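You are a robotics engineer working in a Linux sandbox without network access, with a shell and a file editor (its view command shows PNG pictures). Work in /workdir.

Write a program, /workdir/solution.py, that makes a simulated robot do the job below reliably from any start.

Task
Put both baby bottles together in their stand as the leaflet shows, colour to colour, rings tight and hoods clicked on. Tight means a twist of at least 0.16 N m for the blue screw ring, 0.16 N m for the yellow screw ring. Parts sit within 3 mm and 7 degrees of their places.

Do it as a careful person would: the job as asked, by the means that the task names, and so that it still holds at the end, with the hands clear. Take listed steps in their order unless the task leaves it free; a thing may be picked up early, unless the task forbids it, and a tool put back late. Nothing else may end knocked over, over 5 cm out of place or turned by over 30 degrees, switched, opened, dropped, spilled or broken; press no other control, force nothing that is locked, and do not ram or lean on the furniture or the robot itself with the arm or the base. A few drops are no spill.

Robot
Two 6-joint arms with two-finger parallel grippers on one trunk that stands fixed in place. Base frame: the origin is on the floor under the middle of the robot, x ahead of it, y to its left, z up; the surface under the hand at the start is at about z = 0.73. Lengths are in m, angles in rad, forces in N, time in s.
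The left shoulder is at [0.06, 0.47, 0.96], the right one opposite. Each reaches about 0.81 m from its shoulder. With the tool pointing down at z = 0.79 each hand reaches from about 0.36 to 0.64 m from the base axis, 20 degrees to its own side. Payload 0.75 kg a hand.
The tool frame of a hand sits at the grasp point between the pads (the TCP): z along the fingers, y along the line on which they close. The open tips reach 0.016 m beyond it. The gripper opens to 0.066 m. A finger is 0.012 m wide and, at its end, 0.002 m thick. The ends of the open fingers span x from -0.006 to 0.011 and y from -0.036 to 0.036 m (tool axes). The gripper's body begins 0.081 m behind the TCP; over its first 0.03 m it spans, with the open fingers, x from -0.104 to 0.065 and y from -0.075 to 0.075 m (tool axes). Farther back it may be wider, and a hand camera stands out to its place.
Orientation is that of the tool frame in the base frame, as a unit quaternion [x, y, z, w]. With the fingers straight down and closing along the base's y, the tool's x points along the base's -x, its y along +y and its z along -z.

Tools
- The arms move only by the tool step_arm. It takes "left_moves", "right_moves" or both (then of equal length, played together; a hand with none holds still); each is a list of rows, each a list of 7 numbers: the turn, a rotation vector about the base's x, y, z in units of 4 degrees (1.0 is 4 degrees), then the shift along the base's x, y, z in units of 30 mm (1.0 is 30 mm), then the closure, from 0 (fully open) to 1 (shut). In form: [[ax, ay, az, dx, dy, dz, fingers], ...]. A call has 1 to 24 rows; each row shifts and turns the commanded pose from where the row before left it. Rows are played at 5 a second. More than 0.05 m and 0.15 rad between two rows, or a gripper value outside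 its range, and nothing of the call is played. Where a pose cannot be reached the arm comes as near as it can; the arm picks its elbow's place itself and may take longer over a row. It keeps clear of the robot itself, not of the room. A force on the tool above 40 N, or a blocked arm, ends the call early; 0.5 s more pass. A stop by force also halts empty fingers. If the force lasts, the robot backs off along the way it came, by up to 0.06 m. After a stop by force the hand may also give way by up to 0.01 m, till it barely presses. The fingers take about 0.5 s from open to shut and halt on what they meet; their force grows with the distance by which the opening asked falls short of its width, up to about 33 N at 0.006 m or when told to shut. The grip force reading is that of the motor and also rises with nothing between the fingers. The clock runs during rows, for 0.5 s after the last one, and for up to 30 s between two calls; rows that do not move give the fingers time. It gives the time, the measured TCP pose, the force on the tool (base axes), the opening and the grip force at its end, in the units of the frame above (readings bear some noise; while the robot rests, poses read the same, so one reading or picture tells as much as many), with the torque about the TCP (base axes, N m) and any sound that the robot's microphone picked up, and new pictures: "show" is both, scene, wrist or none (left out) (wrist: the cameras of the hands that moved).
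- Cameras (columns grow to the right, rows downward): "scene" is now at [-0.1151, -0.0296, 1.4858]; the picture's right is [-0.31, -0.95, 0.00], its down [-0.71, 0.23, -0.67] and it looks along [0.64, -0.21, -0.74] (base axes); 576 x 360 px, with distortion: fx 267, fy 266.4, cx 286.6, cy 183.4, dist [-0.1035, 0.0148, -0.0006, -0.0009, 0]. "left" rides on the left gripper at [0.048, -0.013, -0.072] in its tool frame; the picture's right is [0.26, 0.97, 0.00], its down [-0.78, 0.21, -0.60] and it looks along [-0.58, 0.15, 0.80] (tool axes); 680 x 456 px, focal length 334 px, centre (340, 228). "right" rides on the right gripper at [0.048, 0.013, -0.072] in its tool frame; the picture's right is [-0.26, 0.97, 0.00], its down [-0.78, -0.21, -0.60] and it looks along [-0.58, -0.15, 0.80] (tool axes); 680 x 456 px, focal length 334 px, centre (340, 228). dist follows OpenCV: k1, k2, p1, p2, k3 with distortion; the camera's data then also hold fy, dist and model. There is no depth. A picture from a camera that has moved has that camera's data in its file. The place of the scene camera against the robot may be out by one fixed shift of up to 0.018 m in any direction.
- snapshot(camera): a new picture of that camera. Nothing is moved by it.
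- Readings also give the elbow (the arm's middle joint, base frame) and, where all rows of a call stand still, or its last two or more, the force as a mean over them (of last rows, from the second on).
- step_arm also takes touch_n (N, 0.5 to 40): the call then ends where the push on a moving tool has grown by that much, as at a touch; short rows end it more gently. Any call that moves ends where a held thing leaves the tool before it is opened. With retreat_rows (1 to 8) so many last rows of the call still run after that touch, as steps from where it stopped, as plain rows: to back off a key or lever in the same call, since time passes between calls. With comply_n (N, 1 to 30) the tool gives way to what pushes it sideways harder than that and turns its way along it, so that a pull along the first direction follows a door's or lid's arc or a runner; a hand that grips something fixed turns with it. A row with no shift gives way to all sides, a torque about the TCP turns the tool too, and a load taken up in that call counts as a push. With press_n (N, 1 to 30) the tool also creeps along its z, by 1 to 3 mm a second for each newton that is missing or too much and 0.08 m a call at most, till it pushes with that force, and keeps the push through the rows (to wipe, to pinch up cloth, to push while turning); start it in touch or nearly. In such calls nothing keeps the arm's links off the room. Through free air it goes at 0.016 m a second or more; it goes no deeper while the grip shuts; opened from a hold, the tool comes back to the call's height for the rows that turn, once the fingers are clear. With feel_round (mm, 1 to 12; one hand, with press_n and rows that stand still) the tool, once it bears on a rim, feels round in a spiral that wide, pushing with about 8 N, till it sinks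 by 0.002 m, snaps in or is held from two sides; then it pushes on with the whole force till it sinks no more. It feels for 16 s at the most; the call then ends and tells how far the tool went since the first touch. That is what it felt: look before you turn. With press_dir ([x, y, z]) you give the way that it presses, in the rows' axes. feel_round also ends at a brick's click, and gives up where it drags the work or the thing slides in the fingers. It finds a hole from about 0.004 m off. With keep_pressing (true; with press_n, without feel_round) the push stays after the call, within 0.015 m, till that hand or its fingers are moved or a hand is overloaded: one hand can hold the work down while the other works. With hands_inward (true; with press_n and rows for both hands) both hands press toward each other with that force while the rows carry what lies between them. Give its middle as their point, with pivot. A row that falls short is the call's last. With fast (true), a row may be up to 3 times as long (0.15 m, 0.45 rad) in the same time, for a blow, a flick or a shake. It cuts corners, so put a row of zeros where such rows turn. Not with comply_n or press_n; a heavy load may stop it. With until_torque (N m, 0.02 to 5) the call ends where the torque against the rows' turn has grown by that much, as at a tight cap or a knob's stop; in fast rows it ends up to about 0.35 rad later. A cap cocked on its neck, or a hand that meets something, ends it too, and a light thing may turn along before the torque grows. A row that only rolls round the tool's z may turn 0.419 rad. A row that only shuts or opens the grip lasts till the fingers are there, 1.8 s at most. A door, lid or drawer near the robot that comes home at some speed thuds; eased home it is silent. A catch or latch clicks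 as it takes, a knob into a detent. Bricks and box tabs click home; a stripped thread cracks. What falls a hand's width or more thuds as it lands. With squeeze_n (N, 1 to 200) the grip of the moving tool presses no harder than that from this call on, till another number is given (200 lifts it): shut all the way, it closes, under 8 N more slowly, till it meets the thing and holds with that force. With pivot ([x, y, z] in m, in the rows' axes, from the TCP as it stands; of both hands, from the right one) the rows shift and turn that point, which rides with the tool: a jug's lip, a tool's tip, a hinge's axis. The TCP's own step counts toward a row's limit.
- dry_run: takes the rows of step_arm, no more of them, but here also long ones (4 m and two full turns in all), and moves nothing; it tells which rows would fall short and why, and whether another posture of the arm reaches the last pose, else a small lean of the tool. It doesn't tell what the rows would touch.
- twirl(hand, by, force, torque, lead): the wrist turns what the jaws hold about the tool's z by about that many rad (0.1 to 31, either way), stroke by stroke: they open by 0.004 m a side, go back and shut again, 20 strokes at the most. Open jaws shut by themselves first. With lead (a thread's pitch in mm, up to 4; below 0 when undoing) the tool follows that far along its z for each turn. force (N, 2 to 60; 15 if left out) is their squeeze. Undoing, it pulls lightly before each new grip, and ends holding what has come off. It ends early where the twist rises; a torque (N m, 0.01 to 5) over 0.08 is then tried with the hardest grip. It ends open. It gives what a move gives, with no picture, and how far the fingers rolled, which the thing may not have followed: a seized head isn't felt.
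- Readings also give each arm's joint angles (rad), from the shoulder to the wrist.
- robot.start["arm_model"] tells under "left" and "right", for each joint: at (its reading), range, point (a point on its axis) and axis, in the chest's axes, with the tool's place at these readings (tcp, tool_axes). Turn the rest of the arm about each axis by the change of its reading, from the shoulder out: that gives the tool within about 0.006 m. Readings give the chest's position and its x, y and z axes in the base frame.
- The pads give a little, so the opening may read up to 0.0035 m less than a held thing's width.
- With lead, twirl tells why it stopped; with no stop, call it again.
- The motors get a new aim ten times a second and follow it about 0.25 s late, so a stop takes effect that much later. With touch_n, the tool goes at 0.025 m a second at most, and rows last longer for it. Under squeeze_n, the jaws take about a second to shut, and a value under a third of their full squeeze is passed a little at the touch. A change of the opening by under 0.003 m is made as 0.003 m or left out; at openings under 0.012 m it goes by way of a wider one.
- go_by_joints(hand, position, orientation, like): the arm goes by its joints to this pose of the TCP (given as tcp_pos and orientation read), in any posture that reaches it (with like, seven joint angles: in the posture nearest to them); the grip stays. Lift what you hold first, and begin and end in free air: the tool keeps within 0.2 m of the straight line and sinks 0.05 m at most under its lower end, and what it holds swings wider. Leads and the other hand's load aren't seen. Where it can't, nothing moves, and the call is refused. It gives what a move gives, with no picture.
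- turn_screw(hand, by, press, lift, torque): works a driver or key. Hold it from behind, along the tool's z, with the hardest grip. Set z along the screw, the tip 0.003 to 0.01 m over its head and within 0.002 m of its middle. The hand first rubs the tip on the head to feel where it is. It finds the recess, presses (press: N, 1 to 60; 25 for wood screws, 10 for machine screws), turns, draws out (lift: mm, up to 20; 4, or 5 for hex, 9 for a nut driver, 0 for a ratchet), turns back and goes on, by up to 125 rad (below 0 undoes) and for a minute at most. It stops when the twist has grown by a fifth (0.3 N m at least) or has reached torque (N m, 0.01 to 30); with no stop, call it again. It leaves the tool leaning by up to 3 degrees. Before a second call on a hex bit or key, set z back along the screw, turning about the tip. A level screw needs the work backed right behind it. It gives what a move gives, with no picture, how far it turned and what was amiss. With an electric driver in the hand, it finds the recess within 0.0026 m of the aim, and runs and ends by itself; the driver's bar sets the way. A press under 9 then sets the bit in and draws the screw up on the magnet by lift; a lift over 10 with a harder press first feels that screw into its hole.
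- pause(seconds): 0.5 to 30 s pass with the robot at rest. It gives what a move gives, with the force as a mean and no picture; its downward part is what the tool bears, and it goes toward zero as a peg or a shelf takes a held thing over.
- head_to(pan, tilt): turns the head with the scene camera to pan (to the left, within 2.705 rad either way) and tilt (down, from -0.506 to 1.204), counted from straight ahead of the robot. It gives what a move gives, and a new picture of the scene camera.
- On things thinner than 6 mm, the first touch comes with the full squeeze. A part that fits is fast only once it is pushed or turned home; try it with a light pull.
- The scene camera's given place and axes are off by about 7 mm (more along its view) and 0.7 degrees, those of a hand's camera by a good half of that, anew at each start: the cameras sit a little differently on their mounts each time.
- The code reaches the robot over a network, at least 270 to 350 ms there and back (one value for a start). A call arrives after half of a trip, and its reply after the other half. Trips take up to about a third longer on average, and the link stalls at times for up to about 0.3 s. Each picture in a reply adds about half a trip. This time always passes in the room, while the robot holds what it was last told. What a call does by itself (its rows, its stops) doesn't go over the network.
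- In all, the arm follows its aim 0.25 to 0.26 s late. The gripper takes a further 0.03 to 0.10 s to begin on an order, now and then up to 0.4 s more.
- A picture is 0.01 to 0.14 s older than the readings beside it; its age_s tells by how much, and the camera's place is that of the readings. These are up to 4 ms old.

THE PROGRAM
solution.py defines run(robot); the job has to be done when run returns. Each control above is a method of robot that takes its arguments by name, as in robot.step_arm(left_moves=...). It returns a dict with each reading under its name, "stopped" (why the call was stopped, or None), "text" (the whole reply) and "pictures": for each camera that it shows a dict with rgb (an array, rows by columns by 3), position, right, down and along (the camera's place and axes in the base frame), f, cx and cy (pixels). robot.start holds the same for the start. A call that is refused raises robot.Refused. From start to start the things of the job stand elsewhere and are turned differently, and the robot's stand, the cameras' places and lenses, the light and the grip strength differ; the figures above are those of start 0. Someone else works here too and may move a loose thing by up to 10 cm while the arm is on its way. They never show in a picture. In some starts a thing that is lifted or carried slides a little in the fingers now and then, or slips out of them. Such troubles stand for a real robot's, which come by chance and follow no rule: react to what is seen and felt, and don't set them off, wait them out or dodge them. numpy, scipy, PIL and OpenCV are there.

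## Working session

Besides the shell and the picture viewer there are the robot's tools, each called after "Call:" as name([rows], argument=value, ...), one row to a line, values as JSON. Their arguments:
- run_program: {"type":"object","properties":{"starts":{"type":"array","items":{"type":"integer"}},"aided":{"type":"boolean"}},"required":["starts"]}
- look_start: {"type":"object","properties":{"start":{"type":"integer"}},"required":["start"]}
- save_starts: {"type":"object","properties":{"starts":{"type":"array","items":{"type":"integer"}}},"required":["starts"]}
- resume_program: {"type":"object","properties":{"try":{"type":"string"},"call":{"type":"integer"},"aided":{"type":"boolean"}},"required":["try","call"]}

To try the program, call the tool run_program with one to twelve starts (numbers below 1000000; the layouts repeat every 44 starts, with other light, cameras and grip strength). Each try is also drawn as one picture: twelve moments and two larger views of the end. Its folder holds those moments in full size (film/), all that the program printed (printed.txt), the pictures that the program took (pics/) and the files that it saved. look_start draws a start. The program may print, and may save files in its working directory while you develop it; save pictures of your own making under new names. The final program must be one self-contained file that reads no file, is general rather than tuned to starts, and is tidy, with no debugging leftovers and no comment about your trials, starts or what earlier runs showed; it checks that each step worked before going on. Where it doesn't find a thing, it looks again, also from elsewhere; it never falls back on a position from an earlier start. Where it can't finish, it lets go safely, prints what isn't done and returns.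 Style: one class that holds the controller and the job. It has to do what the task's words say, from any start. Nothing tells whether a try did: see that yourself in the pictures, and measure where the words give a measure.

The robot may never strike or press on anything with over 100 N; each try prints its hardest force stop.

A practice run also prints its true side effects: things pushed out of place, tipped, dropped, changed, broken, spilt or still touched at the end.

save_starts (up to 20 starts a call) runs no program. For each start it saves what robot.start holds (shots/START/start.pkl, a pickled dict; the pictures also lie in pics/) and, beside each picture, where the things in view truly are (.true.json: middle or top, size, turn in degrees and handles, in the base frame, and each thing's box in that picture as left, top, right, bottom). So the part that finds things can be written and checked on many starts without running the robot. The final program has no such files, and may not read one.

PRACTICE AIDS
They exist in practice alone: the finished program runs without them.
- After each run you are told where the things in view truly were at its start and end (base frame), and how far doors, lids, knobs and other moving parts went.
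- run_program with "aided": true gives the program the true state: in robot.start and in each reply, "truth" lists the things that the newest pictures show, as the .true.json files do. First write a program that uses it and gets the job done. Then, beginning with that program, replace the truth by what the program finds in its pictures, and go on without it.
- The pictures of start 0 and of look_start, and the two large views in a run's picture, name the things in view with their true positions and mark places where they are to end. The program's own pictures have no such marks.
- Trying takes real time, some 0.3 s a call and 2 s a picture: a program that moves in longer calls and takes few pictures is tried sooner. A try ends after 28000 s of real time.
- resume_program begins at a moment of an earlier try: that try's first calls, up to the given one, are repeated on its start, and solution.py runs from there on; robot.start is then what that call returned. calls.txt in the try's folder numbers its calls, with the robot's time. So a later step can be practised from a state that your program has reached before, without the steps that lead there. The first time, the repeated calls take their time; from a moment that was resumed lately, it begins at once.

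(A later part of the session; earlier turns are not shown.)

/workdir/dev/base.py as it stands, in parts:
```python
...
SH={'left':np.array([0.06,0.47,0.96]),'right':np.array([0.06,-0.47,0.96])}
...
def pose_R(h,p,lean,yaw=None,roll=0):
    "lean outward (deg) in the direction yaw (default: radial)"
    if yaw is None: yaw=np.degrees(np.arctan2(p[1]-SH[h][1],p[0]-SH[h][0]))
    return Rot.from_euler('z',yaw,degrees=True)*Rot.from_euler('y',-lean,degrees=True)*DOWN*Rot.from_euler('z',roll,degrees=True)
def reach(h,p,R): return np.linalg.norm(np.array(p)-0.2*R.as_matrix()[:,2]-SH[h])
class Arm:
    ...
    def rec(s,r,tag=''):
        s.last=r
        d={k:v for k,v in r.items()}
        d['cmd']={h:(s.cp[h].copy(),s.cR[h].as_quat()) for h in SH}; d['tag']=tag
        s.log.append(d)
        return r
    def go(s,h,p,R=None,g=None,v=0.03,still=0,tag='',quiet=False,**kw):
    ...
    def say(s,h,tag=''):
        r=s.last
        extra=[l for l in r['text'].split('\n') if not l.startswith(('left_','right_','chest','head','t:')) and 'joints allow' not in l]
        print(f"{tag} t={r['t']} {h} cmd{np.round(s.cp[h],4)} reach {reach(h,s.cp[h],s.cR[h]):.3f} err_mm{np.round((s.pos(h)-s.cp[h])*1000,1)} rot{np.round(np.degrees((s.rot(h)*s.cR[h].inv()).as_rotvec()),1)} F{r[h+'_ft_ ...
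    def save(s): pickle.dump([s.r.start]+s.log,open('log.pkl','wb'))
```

View /workdir/tmp/a.png

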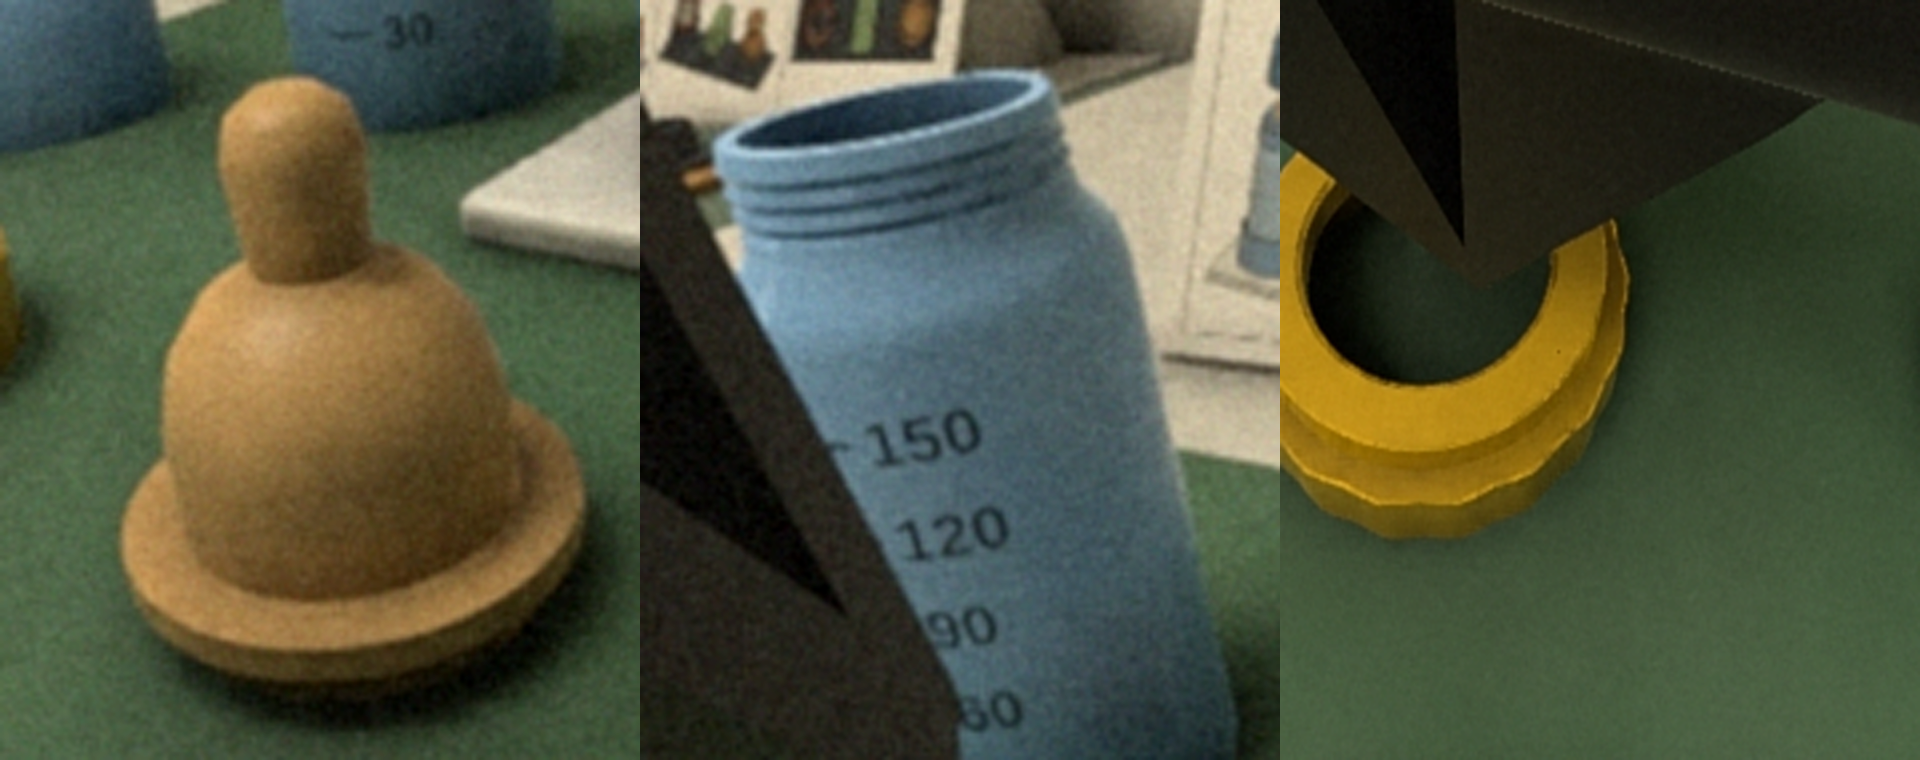

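```bash
cd /workdir; cat >> dev/base.py <<'E'

L1,L2,L3,OFF=0.30594,0.30,0.1997,0.19740
def Ry(a): c,s=np.cos(a),np.sin(a); return np.array([[c,0,s],[0,1,0],[-s,0,c]])
def Rz(a): c,s=np.cos(a),np.sin(a); return np.array([[c,-s,0],[s,c,0],[0,0,1]])
def fk(h,q):
    "q: waist (about +z), shoulder, elbow, roll, pitch, roll"
    A=Rz(q[0]); e=SH[h]+A@Ry(q[1]+OFF)@[0,0,L1]
    F=A@Ry(q[1]+q[2]); w=e+F@[0,0,L2]
    R=F@Rz(q[3])@Ry(q[4])@Rz(q[5])
    return w+L3*R[:,2],R
def ik(h,p,R):
    w=np.array(p)-L3*R[:,2]-SH[h]
    q0=np.arctan2(w[1],w[0]); d=min(np.linalg.norm(w),L1+L2-1e-6); th=np.arctan2(np.hypot(w[0],w[1]),w[2])
    a=np.arccos((L1*L1+d*d-L2*L2)/(2*L1*d)); b=np.arccos((L2*L2+d*d-L1*L1)/(2*L2*d))
    q1=th-a-OFF; q2=th+b-q1
    M=(Rz(q0)@Ry(q1+q2)).T@R
    sg=1 if M[0,2]>=0 else -1
    q4=sg*np.arccos(np.clip(M[2,2],-1,1)); q3=np.arctan2(sg*M[1,2],sg*M[0,2])
    N=(Rz(q3)@Ry(q4)).T@M
    return np.array([q0,q1,q2,q3,q4,np.arctan2(N[1,0],N[0,0])])
E
python3 -c "
import sys; sys.path.insert(0,'dev')
from base import *
for i in range(3):
  d=pickle.load(open(f'shots/{i}/start.pkl','rb'))
  for h in SH:
    q=ik(h,np.array(d[h+'_tcp_pos']),Rot.from_quat(d[h+'_orientation']).as_matrix())
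    print(h,np.round(q,3),d[h+'_joint angles'])
L=pickle.load(open('runs/006_start0/log.pkl','rb'))
for d in L[12:18]:
    h='right'
    q=ik(h,np.array(d[h+'_tcp_pos']),Rot.from_quat(d[h+'_orientation']).as_matrix())
    print(h,np.round(q,3),d[h+'_joint angles'])
"
cat > solution.py <<'E'
import sys; sys.path.insert(0,'/workdir/dev')
from base import *
def run(robot):
    a=Arm(robot)
    a.go('left',[0.33,0.22,1.0],pose_R('left',[0.33,0.22,1.0],0))
    h='right'
    for p0,lean in (([0.45,-0.10,0.92],10),([0.42,-0.25,0.92],0)):
        p=np.array(p0); R=pose_R(h,p,lean)
        a.go(h,p,R)
        for k in range(3): a.go(h,p,R,tag='still')
        Q=Rz(np.arctan2(p[1]+0.47,p[0]-0.06))
        for ax in range(3):
            for d in [2]*6+[-2]*12+[2]*6:
                p=p+Q[:,ax]*d/1000
                a.go(h,p,R,tag=f'ax{ax}',quiet=True)
    a.save()
E
```

```text
left [-1.155  0.83   0.643 -0.     1.693 -1.149] [1.155, 0.836, 0.0, 0.634, 0.0, 1.698, 1.148]
right [ 0.479 -0.251  1.977  0.     1.433  0.477] [0.478, -0.25, 0.0, 1.976, 0.0, 1.435, 0.476]
left [-9.280e-01  3.990e-01  1.233e+00  1.000e-03  1.534e+00 -9.240e-01] [0.927, 0.4, 0.0, 1.232, 0.0, 1.534, 0.923]
right [ 0.708  0.147  1.642 -0.     1.374  0.702] [0.707, 0.148, 0.0, 1.641, 0.0, 1.374, 0.703]
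left [-7.900e-01  4.510e-01  1.234e+00 -1.000e-03  1.480e+00 -7.860e-01] [0.791, 0.452, 0.0, 1.232, 0.002, 1.48, 0.785]
right [ 0.685  0.03   1.525 -0.     1.605  0.681] [0.684, 0.031, 0.0, 1.524, 0.0, 1.606, 0.681]
right [ 0.918  0.54   1.66   0.011  0.933 -0.011] [0.918, 0.543, 0.0, 1.656, 0.012, 0.937, -0.012]
right [ 0.923  0.383  2.268 -0.045 -0.186  0.035] [0.923, 0.384, 0.0, 2.267, -0.045, -0.187, 0.037]
right [ 0.868  0.267  2.335 -0.254 -0.019  0.304] [0.867, 0.267, 0.0, 2.332, -0.22, -0.016, 0.269]
right [ 0.859  0.447  2.322 -0.06  -0.262  0.09 ] [0.859, 0.449, 0.0, 2.32, -0.061, -0.258, 0.091]
right [ 1.027  0.667  2.473  0.336 -1.111 -0.237] [1.026, 0.668, 0.0, 2.473, 0.335, -1.112, -0.237]
right [ 0.726  0.118  2.442  0.738 -0.091 -0.624] [0.724, 0.119, 0.0, 2.44, 0.721, -0.089, -0.611]
```

Call:
run_program(starts=[0])

```text
start 0: the program ran to its end; ended at 171 s after 153 calls; force stops 0; side effects: none; picture: runs/007_start0/film.png
truly, at the start (base frame, m): blue baby bottle middle [0.466, -0.013, 0.796], turned -61.0 degrees; bottle teat middle [0.339, -0.103, 0.764], turned 94.0 degrees; yellow baby bottle middle [0.465, -0.388, 0.796], turned 48.0 degrees; bottle teat middle [0.551, -0.147, 0.764], turned -139.0 degrees; blue screw ring middle [0.313, -0.388, 0.75], turned 42.0 degrees; blue bottle hood middle [0.43, 0.067, 0.764], turned 90.0 degrees; yellow screw ring middle [0.333, -0.008, 0.75], turned 71.0 degrees; yellow bottle hood middle [0.431, -0.49, 0.754], turned 66.0 degrees; green draining board middle [0.42, -0.165, 0.735], turned -90.0 degrees; bottle stand middle [0.45, -0.165, 0.759], turned -90.0 degrees
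truly, at the end (base frame, m): blue baby bottle middle [0.466, -0.013, 0.796], turned -61.0 degrees; bottle teat middle [0.339, -0.103, 0.764], turned 94.0 degrees; yellow baby bottle middle [0.465, -0.388, 0.796], turned 48.0 degrees; bottle teat middle [0.551, -0.147, 0.764], turned -139.0 degrees; blue screw ring middle [0.313, -0.388, 0.75], turned 42.0 degrees; blue bottle hood middle [0.43, 0.067, 0.764], turned 90.0 degrees; yellow screw ring middle [0.333, -0.008, 0.75], turned 71.0 degrees; yellow bottle hood middle [0.431, -0.49, 0.754], turned 66.0 degrees; bottle stand middle [0.45, -0.165, 0.759], turned -90.0 degrees; green draining board middle [0.42, -0.165, 0.735], turned -90.0 degrees; bottle leaflet middle [0.731, -0.093, 0.863], turned -87.0 degrees
 t=2.5 left cmd[0.33 0.22 1.  ] reach 0.439 err_mm[ 2.9 -2.1  3.6] rot[-0.4  1.5  0.3] F[5.8, -5.1, 1.5] T[-0.05, -0.08, 0.06] w0.066 gf0.0 None []
 t=5.5 right cmd[ 0.45 -0.1   0.92] reach 0.527 err_mm[-2.9 -7.5 -6.1] rot[-0.2  0.8 -0.5] F[-7.1, -6.2, -0.2] T[0.08, 0.02, -0.1] w0.066 gf0.0 None []
still t=6.6 right cmd[ 0.45 -0.1   0.92] reach 0.527 err_mm[-2.3 -6.6 -5.9] rot[-0.2  0.8 -0.4] F[-6.7, -5.6, -1.0] T[0.11, -0.03, -0.05] w0.066 gf0.1 None []
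still t=7.8 right cmd[ 0.45 -0.1   0.92] reach 0.527 err_mm[-2.2 -6.4 -5.8] rot[-0.2  0.8 -0.4] F[-6.0, -5.6, -1.6] T[0.1, 0.0, -0.08] w0.066 gf0.1 None []
still t=8.8 right cmd[ 0.45 -0.1   0.92] reach 0.527 err_mm[-2.2 -6.2 -5.8] rot[-0.2  0.7 -0.4] F[-5.7, -5.2, -0.6] T[0.08, 0.01, -0.03] w0.066 gf0.0 None []
 t=89.4 right cmd[ 0.42 -0.25  0.92] reach 0.451 err_mm[ 1.7  1.1 -7.5] rot[-0.1  0.9  0. ] F[6.0, 4.2, -0.9] T[0.06, -0.07, -0.04] w0.066 gf0.0 None []
still t=90.4 right cmd[ 0.42 -0.25  0.92] reach 0.451 err_mm[ 0.4  0.1 -8.2] rot[-0.2  1.1  0.1] F[5.8, 3.4, -0.9] T[0.03, 0.06, -0.07] w0.066 gf0.0 None []
still t=91.5 right cmd[ 0.42 -0.25  0.92] reach 0.451 err_mm[ 0.3 -0.1 -8.1] rot[-0.2  1.1  0.1] F[5.1, 4.9, 0.2] T[0.03, 0.03, -0.09] w0.066 gf0.0 None []
still t=92.5 right cmd[ 0.42 -0.25  0.92] reach 0.451 err_mm[ 0.3 -0.2 -8.1] rot[-0.2  1.1  0.1] F[5.9, 3.8, 0.1] T[0.02, 0.05, -0.06] w0.066 gf0.1 None []
```

```bash
cd /workdir; python3 -c "import matplotlib; print(matplotlib.__version__)"; cat > tmp/an.py <<'E'
import sys; sys.path.insert(0,'dev')
from base import *
np.set_printoptions(linewidth=200,suppress=True)
L=pickle.load(open('runs/007_start0/log.pkl','rb'))
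h='right'
for d in L[2:78]:
    q=ik(h,np.array(d[h+'_tcp_pos']),Rot.from_quat(d[h+'_orientation']).as_matrix())
    qc=ik(h,d['cmd'][h][0],Rot.from_quat(d['cmd'][h][1]).as_matrix())
    ja=np.array(d[h+'_joint angles'])[[0,1,3,4,5,6]]
    Q=Rz(q[0])
    print(d['tag'],np.round(Q.T@(np.array(d[h+'_tcp_pos'])-d['cmd'][h][0])*1000,1),np.round((ja-qc)*1000,0),np.round(Q.T@d[h+'_ft_force'],1))
E
python3 tmp/an.py
```

```text
 [-7.2 -3.5 -6.1] [ -9. -10.  38.   9. -12.  -3.] [-9.4  0.3 -0.2]
still [-6.2 -3.3 -5.9] [ -9.  -7.  33.   7. -12.  -3.] [-8.7  0.5 -1. ]
still [-6.  -3.2 -5.8] [ -9.  -7.  31.   7. -12.  -3.] [-8.2 -0.  -1.6]
still [-5.8 -3.  -5.8] [ -9.  -7.  31.   7. -12.  -3.] [-7.7  0.1 -0.6]
ax0 [-5.5 -2.8 -5.6] [ -9.  -5.  27.   7. -10.  -3.] [-9.3 -0.6 -0.7]
ax0 [-4.8 -2.8 -6.5] [ -9.  -3.  24.   7. -10.  -3.] [-8.9  0.1 -1.4]
ax0 [-4.7 -2.9 -6.5] [ -9.  -2.  23.   7. -10.  -3.] [-8.9  0.2 -1.5]
ax0 [-4.1 -2.9 -6.5] [-9. -0. 22.  7. -9. -5.] [-9.7  0.2 -1.1]
ax0 [-4.5 -2.7 -6.3] [-9. -1. 23.  7. -9. -5.] [-9.5 -0.2 -1.4]
ax0 [-4.5 -2.9 -5.8] [-9. -2. 21.  7. -6. -5.] [-10.6   0.1  -1.6]
ax0 [-1.8 -2.9 -5.4] [-7.  8.  5.  7. -0. -5.] [0.4 0.4 1.1]
ax0 [-0.7 -2.6 -8.2] [-7. 16.  1.  7. -2. -5.] [ 6.4 -0.2  1.2]
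ax0 [ -1.   -2.6 -12.2] [-7. 23. -1.  7. -2. -5.] [ 8.8 -1.3  0.9]
ax0 [ -0.7  -2.6 -15.2] [-7. 29. -3.  7. -3. -5.] [10.3 -0.6  0. ]
ax0 [ -0.5  -2.7 -14.4] [-7. 30. -4.  7.  1. -5.] [11.   0.2 -0.9]
ax0 [ -0.8  -2.4 -15.3] [-7. 30. -2.  7. -3. -5.] [11.  -0.3 -0.8]
ax0 [ -1.4  -2.6 -14.2] [-7. 28. -1.  7.  1. -5.] [10.3 -0.2 -0.2]
ax0 [ -1.4  -2.1 -13.6] [-7. 26.  0.  7. -1. -5.] [10.9 -0.2 -0.6]
ax0 [ -1.5  -2.3 -13.4] [-7. 26. -0.  7. -1. -5.] [10.4 -0.3 -1. ]
ax0 [ -1.1  -2.2 -14.6] [-7. 28.  2.  7. -5. -5.] [ 9.8 -0.3 -0.9]
ax0 [ -1.1  -2.  -14.2] [-7. 26.  2.  7. -3. -5.] [ 9.1 -0.5 -1. ]
ax0 [ -1.4  -2.1 -13.4] [-7. 25.  2.  7. -2. -5.] [10.7 -0.4 -1.7]
ax0 [ -3.5  -1.9 -13.3] [-7. 17. 14.  7. -7. -5.] [ 1.9 -0.7 -1. ]
ax0 [ -4.5  -1.9 -11.1] [-7. 10. 19.  7. -7. -5.] [-6.2  0.2 -1.7]
ax0 [-3.8 -1.8 -6.6] [-7.  3. 17.  7. -6. -5.] [-7.7  0.3 -0.9]
ax0 [-3.9 -2.1 -5.7] [-7.  1. 15.  7. -4. -5.] [-9.5 -0.2 -1.5]
ax0 [-4.1 -1.8 -5.5] [-5.  0. 16.  7. -4. -5.] [-8.5 -1.  -0.5]
ax0 [-4.  -1.8 -4.2] [-5. -1. 15.  7. -1. -5.] [-9.5 -0.2 -0.8]
ax1 [-3.9 -3.8 -4.3] [-9.  0. 15.  8. -1. -9.] [-6.   0.3 -0.4]
ax1 [-4.1 -4.4 -4.2] [-11.  -0.  15.   8.  -1. -13.] [-9.1  1.4 -0.9]
ax1 [-3.7 -3.9 -4.2] [-10.  -0.  13.   7.  -1. -13.] [-5.8  0.6  0.5]
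ax1 [-3.8 -3.5 -4.2] [ -9.  -0.  13.   8.  -1. -12.] [-5.9 -0.3  0.1]
ax1 [-3.5 -3.  -4.3] [ -9.  -0.  13.   7.  -1. -11.] [-6.1 -0.7  0. ]
ax1 [-3.3 -3.1 -4.2] [-8.  2. 12.  7. -1. -9.] [-5.9 -1.6 -0.4]
ax1 [-3.2 -0.9 -4.2] [-4.  2. 12.  7. -1. -5.] [-7.5 -0.2  0. ]
ax1 [-3.   1.1 -4.2] [ 0.  2. 12.  6. -1. -1.] [-5.8  0.9  0.4]
ax1 [-2.9  3.  -4.2] [ 4.  2. 12.  5. -1. -1.] [-5.7  0.2 -0.3]
ax1 [-2.7  1.9 -4.4] [ 3.  2. 10.  4. -1. -1.] [-7.4  0.7 -1. ]
ax1 [-2.7  2.1 -4.5] [ 3.  2. 10.  4. -1. -2.] [-4.7  0.5  0.7]
ax1 [-2.7  1.3 -4.2] [-0.  2. 10.  5. -1. -5.] [-3.4 -0.1 -0.2]
ax1 [-2.6  1.6 -4.4] [ 1.  4. 10.  4. -1. -5.] [-5.   0.3  0.4]
ax1 [-2.5  0.9 -4.3] [-1.  4. 10.  6. -1. -6.] [-3.8  0.4  0.8]
ax1 [-2.5  2.  -4.4] [ 2.  4. 10.  5. -1. -3.] [-2.2  1.3  0.7]
ax1 [-2.6  1.6 -4.3] [ 2.  4. 10.  4. -1. -2.] [-0.5  0.5  0.9]
ax1 [-2.7  2.  -4.6] [ 3.  4. 10.  5. -1. -3.] [-4.7 -0.3 -0.2]
ax1 [-2.6  1.7 -4.7] [ 2.  4. 10.  5. -1. -3.] [-1.2  0.7  0.4]
ax1 [-2.5 -0.5 -4.8] [-2.  4. 10.  5. -3. -7.] [-3.  -0.1  0.1]
ax1 [-2.5 -2.5 -4.9] [ -6.   4.  10.   6.  -3. -11.] [-1.2  0.2  1.1]
ax1 [-2.4 -4.4 -4.9] [-10.   4.   8.   7.  -3. -13.] [-2.6 -0.2  0.2]
ax1 [-2.3 -6.3 -4.9] [-14.   4.   8.   8.  -3. -16.] [-1.9 -1.2  0.6]
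ax1 [-2.1 -5.4 -5. ] [-13.   4.   8.   8.  -3. -15.] [-1.3  0.1  0.3]
ax1 [-2.  -4.5 -4.9] [-10.   5.   8.   9.  -3. -12.] [-1.9  0.4  1.6]
ax2 [-2.5 -4.3 -7. ] [-10.   7.  12.   9.  -6. -12.] [-4.  -0.4  0. ]
ax2 [-3.4 -4.2 -9.1] [-10.   8.  16.   7.  -7. -12.] [-2.9 -1.2 -1.5]
ax2 [ -4.   -4.  -10.4] [-10.  10.  17.   7.  -6. -12.] [-5.9 -0.5 -2.1]
ax2 [ -4.5  -4.  -12.3] [-10.  11.  21.   7.  -8. -12.] [-5.  -1.3 -1.8]
ax2 [ -5.2  -3.9 -14.2] [-10.  13.  25.   7.  -8. -12.] [-3.2 -0.2 -2.3]
ax2 [ -4.2  -3.8 -13.1] [-10.  14.  18.   7.  -7. -12.] [-4.7 -0.8 -3. ]
ax2 [ -3.6  -3.7 -10.7] [-10.  12.  12.   7.  -3. -12.] [-1.1 -0.3 -0.1]
ax2 [-2.5 -3.7 -8.6] [ -9.  10.   8.   7.  -1. -12.] [1.3 0.  0.2]
ax2 [-1.  -3.4 -6.4] [ -9.   9.   6.   7.  -6. -12.] [ 5.  -0.6  1.3]
ax2 [-0.5 -3.3 -4.5] [ -9.   7.   2.   7.  -4. -12.] [ 1.3 -0.1  0.7]
ax2 [-0.1 -3.3 -3.4] [ -9.   7.   2.   7.  -3. -12.] [ 2.8 -0.2  2.3]
ax2 [-0.4 -3.2 -3.2] [ -9.   5.   3.   7.  -3. -10.] [ 2.  -0.8  2.9]
ax2 [-0.1 -3.  -1.7] [ -9.   3.   1.   7.  -2. -10.] [ 2.1 -0.5  2.9]
ax2 [ 0.2 -3.1  0.3] [ -9.   2.  -3.   7.  -0. -10.] [2.1 0.1 3.5]
ax2 [ 0.  -2.9 -0.2] [ -9.  -0.   1.   7.  -4. -10.] [ 1.1 -0.2  2.8]
ax2 [ 0.7 -2.9 -0.2] [ -9.   2.  -3.   7.  -1. -10.] [1.1 0.2 2.2]
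ax2 [ 0.7 -2.9 -0.4] [ -9.   3.  -5.   7.  -1. -10.] [ 1.1 -1.2  1.8]
ax2 [ 0.4 -2.8 -0.5] [ -9.   3.  -3.   7.  -1. -10.] [ 1.9 -0.3  2.2]
ax2 [ 0.2 -2.7 -2.8] [ -7.   5.   2.   7.  -7. -10.] [-1.1  0.7  0.1]
ax2 [-1.3 -2.8 -5.2] [ -7.   7.   6.   7.  -5. -10.] [-2.7 -0.4 -0.3]
ax2 [-1.9 -2.8 -7.4] [ -7.   9.  10.   7.  -7. -10.] [-1.4 -0.6  0.2]
ax2 [-3.2 -2.5 -9.6] [ -7.  11.  12.   7.  -5. -10.] [-3.3  0.6 -1. ]
ax2 [ -3.7  -2.5 -11.3] [ -7.  12.  16.   7.  -6. -10.] [-5.9  0.1 -1.8]
ax2 [ -4.4  -2.4 -12.9] [ -7.  14.  19.   7.  -7. -10.] [-5.5 -0.9 -2. ]Traceback (most recent call last):
  File "<string>", line 1, in <module>
    import matplotlib; print(matplotlib.__version__)
    ^^^^^^^^^^^^^^^^^
ModuleNotFoundError: No module named 'matplotlib'
```

```bash
cd /workdir; cat >> dev/base.py <<'E'

def goj(s,h,p,R,g=None,still=1,tag='',v=0.035,**kw):
    "move with joint-space interpolation"
    if g is not None: s.g[h]=g
    q0=ik(h,s.cp[h],s.cR[h].as_matrix()); q1=ik(h,p,R.as_matrix())
    assert reach(h,p,R)<0.598,(p,reach(h,p,R))
    for n in range(1,80):
        P=[fk(h,q0+(q1-q0)*k/n) for k in range(n+1)]
        rows=[];ok=True
        for (pa,Ra),(pb,Rb) in zip(P,P[1:]):
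            dr=Rot.from_matrix(Rb@Ra.T).as_rotvec()
            if np.linalg.norm(pb-pa)>v or np.linalg.norm(dr)>0.13: ok=False;break
            rows.append(list(np.degrees(dr)/4)+list((pb-pa)/0.03)+[s.g[h]])
        if ok: break
    rows+=[[0]*6+[s.g[h]]]*still
    s.cp[h]=np.array(p,float); s.cR[h]=R
    while len(rows)>24:
        s.r.step_arm(**{h+'_moves':rows[:24]}); rows=rows[24:]
    r=s.rec(s.r.step_arm(**{h+'_moves':rows},**kw),tag); s.say(h,tag)
    assert r['stopped'] is None and 'out of reach' not in r['text']
    return r
Arm.goj=goj
def things(robot):
    import json,glob
    return robot.start['truth']
E
cat > solution.py <<'E'
import sys; sys.path.insert(0,'/workdir/dev')
from base import *
def run(robot):
    a=Arm(robot)
    rng=np.random.default_rng(1)
    park={'left':[0.30,0.40,1.05],'right':[0.30,-0.45,1.05]}
    for h in SH: a.goj(h,park[h],pose_R(h,park[h],0))
    r=a.rec(robot.head_to(pan=-0.1,tilt=0.85))
    T=r['truth']
    st=[t for t in T if t['name']=='bottle stand'][0]['centre']
    for h in ('right','left'):
        sg=1 if h=='left' else -1
        n=0
        while n<14:
            lean=rng.choice([0,0,10,20,30]); roll=rng.choice([0,0,0,-45,45,-90,90])
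            z=rng.uniform(0.90,0.97)
            tgt=np.array([st[0],st[1]+sg*0.05,0.76])+[rng.uniform(-.07,.07),rng.uniform(-.1,.1),0]
            R=pose_R(h,tgt,lean,roll=roll)
            c=R.apply([-0.45,0,0.89])
            cam=tgt+c*(z+0.07-0.76)/c[2]
            p=cam-R.apply([0.048,0,-0.072]); p[2]=z
            R=pose_R(h,p,lean,roll=roll)
            q=ik(h,p,R.as_matrix())
            if reach(h,p,R)>0.585 or q[4]<0.4 or p[0]>0.55: continue
            a.goj(h,p,R,show='wrist',still=2,tag=f'{lean} {roll}'); n+=1
        a.goj(h,park[h],pose_R(h,park[h],0))
    a.save()
E
```

```text
(no output)
```

Call:
run_program(starts=[1,2,6,10], aided=true)

```text
start 1: the program crashed; ended at 8 s after 3 calls; force stops 0; side effects: none; picture: runs/008_start1/film.png
truly, at the start (base frame, m): blue baby bottle middle [0.429, -0.172, 0.796], turned -128.0 degrees; bottle teat middle [0.335, -0.182, 0.764], turned -79.0 degrees; yellow baby bottle middle [0.54, -0.058, 0.796], turned 168.0 degrees; bottle teat middle [0.554, 0.034, 0.764], turned 157.0 degrees; blue screw ring middle [0.547, -0.175, 0.75], turned -160.0 degrees; blue bottle hood middle [0.409, 0.138, 0.764], turned -177.0 degrees; yellow screw ring middle [0.33, 0.121, 0.75], turned 137.0 degrees; yellow bottle hood middle [0.464, -0.333, 0.754], turned 120.0 degrees; bottle stand middle [0.45, -0.015, 0.759], turned -90.0 degrees; green draining board middle [0.42, -0.015, 0.735], turned -90.0 degrees; bottle leaflet middle [0.743, 0.06, 0.863], turned -101.0 degrees
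truly, at the end (base frame, m): blue baby bottle middle [0.429, -0.172, 0.796], turned -128.0 degrees; bottle teat middle [0.335, -0.182, 0.764], turned -79.0 degrees; yellow baby bottle middle [0.54, -0.058, 0.796], turned 168.0 degrees; bottle teat middle [0.554, 0.034, 0.764], turned 157.0 degrees; blue screw ring middle [0.547, -0.175, 0.75], turned -160.0 degrees; blue bottle hood middle [0.409, 0.138, 0.764], turned -177.0 degrees; yellow screw ring middle [0.33, 0.121, 0.75], turned 137.0 degrees; yellow bottle hood middle [0.464, -0.333, 0.754], turned 120.0 degrees
 t=3.1 left cmd[0.3  0.4  1.05] reach 0.383 err_mm[ 1.6 -4.   6.4] rot[-1.1  0.2 -0.1] F[4.3, -2.5, 2.8] T[-0.05, -0.05, 0.07] w0.066 gf0.1 None []
 t=6.0 right cmd[ 0.3  -0.45  1.05] reach 0.377 err_mm[4.7 3.4 3.6] rot[ 0.8 -0.1  0.1] F[4.0, 1.3, 2.1] T[0.02, -0.05, -0.06] w0.066 gf0.1 None []
Traceback (most recent call last):
  File "solution.py", line 10, in run
    st=[t for t in T if t['name']=='bottle stand'][0]['centre']
       ~~~~~~~~~~~~~~~~~~~~~~~~~~~~~~~~~~~~~~~~~~~^^^
IndexError: list index out of range

start 2: the program crashed; ended at 7 s after 3 calls; force stops 0; side effects: none; picture: runs/008_start2/film.png
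truly, at the start (base frame, m): blue baby bottle middle [0.554, -0.03, 0.796], turned -142.0 degrees; bottle teat middle [0.306, -0.074, 0.764], turned 68.0 degrees; yellow baby bottle middle [0.476, -0.168, 0.796], turned 111.0 degrees; bottle teat middle [0.331, 0.056, 0.764], turned 71.0 degrees; blue screw ring middle [0.515, -0.259, 0.75], turned -61.0 degrees; blue bottle hood middle [0.43, 0.217, 0.764], turned 90.0 degrees; yellow screw ring middle [0.323, 0.223, 0.75], turned -40.0 degrees; yellow bottle hood middle [0.385, -0.238, 0.764], turned 79.0 degrees; bottle stand middle [0.45, -0.015, 0.759], turned -90.0 degrees; green draining board middle [0.42, -0.015, 0.735], turned -90.0 degrees; bottle leaflet middle [0.712, 0.096, 0.863], turned -91.0 degrees
truly, at the end (base frame, m): blue baby bottle middle [0.554, -0.03, 0.796], turned -142.0 degrees; bottle teat middle [0.306, -0.074, 0.764], turned 68.0 degrees; yellow baby bottle middle [0.476, -0.168, 0.796], turned 111.0 degrees; bottle teat middle [0.331, 0.056, 0.764], turned 71.0 degrees; blue screw ring middle [0.515, -0.259, 0.75], turned -61.0 degrees; blue bottle hood middle [0.43, 0.217, 0.764], turned 90.0 degrees; yellow screw ring middle [0.323, 0.223, 0.75], turned -40.0 degrees; yellow bottle hood middle [0.385, -0.238, 0.764], turned 79.0 degrees
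 t=3.0 left cmd[0.3  0.4  1.05] reach 0.383 err_mm[ 2.6 -3.4  6.8] rot[-1.   0.   0.3] F[3.8, -1.7, 2.8] T[0.03, -0.04, 0.12] w0.0661 gf0.1 None []
 t=5.6 right cmd[ 0.3  -0.45  1.05] reach 0.377 err_mm[0.3 1.6 3. ] rot[0.6 0.3 0.2] F[3.5, 1.6, 2.0] T[-0.04, 0.1, -0.09] w0.0661 gf0.1 None []
Traceback (most recent call last):
  File "solution.py", line 10, in run
    st=[t for t in T if t['name']=='bottle stand'][0]['centre']
       ~~~~~~~~~~~~~~~~~~~~~~~~~~~~~~~~~~~~~~~~~~~^^^
IndexError: list index out of range

start 6: the program crashed; ended at 7 s after 3 calls; force stops 0; side effects: none; picture: runs/008_start6/film.png
truly, at the start (base frame, m): blue baby bottle middle [0.492, 0.125, 0.796], turned -143.0 degrees; bottle teat middle [0.314, 0.048, 0.764], turned 24.0 degrees; yellow baby bottle middle [0.411, -0.214, 0.796], turned 112.0 degrees; bottle teat middle [0.5, 0.017, 0.764], turned -30.0 degrees; blue screw ring middle [0.283, -0.314, 0.75], turned -75.0 degrees; blue bottle hood middle [0.345, 0.13, 0.764], turned 180.0 degrees; yellow screw ring middle [0.501, -0.07, 0.75], turned 109.0 degrees; yellow bottle hood middle [0.297, -0.085, 0.764], turned 179.0 degrees; bottle stand middle [0.4, -0.065, 0.759], turned -90.0 degrees; green draining board middle [0.37, -0.065, 0.735], turned -90.0 degrees; bottle leaflet middle [0.69, -0.029, 0.863], turned -92.0 degrees
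truly, at the end (base frame, m): blue baby bottle middle [0.492, 0.125, 0.796], turned -143.0 degrees; bottle teat middle [0.314, 0.048, 0.764], turned 24.0 degrees; yellow baby bottle middle [0.411, -0.214, 0.796], turned 112.0 degrees; bottle teat middle [0.5, 0.017, 0.764], turned -30.0 degrees; blue screw ring middle [0.283, -0.314, 0.75], turned -75.0 degrees; blue bottle hood middle [0.345, 0.13, 0.764], turned 180.0 degrees; yellow screw ring middle [0.501, -0.07, 0.75], turned 109.0 degrees; yellow bottle hood middle [0.297, -0.085, 0.764], turned 179.0 degrees
 t=3.3 left cmd[0.3  0.4  1.05] reach 0.383 err_mm[ 2.6 -2.1  4.2] rot[-1.   0.6  0.2] F[4.2, -1.6, 1.7] T[0.04, 0.05, 0.08] w0.066 gf0.1 None []
 t=5.7 right cmd[ 0.3  -0.45  1.05] reach 0.377 err_mm[1.3 2.4 3.7] rot[ 0.5 -0.3 -0.1] F[3.5, 1.5, 2.0] T[0.03, -0.04, -0.07] w0.066 gf0.1 None []
Traceback (most recent call last):
  File "solution.py", line 10, in run
    st=[t for t in T if t['name']=='bottle stand'][0]['centre']
       ~~~~~~~~~~~~~~~~~~~~~~~~~~~~~~~~~~~~~~~~~~~^^^
IndexError: list index out of range

start 10: the program crashed; ended at 8 s after 3 calls; force stops 0; side effects: none; picture: runs/008_start10/film.png
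truly, at the start (base frame, m): blue baby bottle middle [0.606, 0.135, 0.796], turned 150.0 degrees; bottle teat middle [0.353, -0.127, 0.764], turned 3.0 degrees; yellow baby bottle middle [0.389, -0.259, 0.796], turned -162.0 degrees; bottle teat middle [0.362, 0.057, 0.764], turned 134.0 degrees; blue screw ring middle [0.521, -0.326, 0.74], turned -128.0 degrees; blue bottle hood middle [0.473, 0.177, 0.764], turned -172.0 degrees; yellow screw ring middle [0.36, 0.199, 0.75], turned 83.0 degrees; yellow bottle hood middle [0.491, -0.169, 0.764], turned -11.0 degrees; green draining board middle [0.47, -0.015, 0.735], turned -90.0 degrees; bottle stand middle [0.5, -0.015, 0.759], turned -90.0 degrees
truly, at the end (base frame, m): blue baby bottle middle [0.606, 0.135, 0.796], turned 150.0 degrees; bottle teat middle [0.353, -0.127, 0.764], turned 3.0 degrees; yellow baby bottle middle [0.389, -0.259, 0.796], turned -162.0 degrees; bottle teat middle [0.362, 0.057, 0.764], turned 134.0 degrees; blue screw ring middle [0.521, -0.326, 0.74], turned -128.0 degrees; blue bottle hood middle [0.473, 0.177, 0.764], turned -172.0 degrees; yellow screw ring middle [0.36, 0.199, 0.75], turned 83.0 degrees; yellow bottle hood middle [0.491, -0.169, 0.764], turned -11.0 degrees
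 t=2.9 left cmd[0.3  0.4  1.05] reach 0.383 err_mm[-0.2 -2.3  7.8] rot[-1.   0.5  0. ] F[4.3, -1.1, 2.4] T[-0.01, -0.07, 0.08] w0.0659 gf0.1 None []
 t=5.9 right cmd[ 0.3  -0.45  1.05] reach 0.377 err_mm[0.6 1.5 3.9] rot[ 0.7  0.4 -0.4] F[5.4, 1.2, 2.0] T[-0.07, 0.09, -0.06] w0.0659 gf0.0 None []
Traceback (most recent call last):
  File "solution.py", line 10, in run
    st=[t for t in T if t['name']=='bottle stand'][0]['centre']
       ~~~~~~~~~~~~~~~~~~~~~~~~~~~~~~~~~~~~~~~~~~~^^^
IndexError: list index out of range
```

```bash
cd /workdir; sed -i "s/T=r\['truth'\]/T=robot.start['truth']/" solution.py
```

```text
(no output)
```

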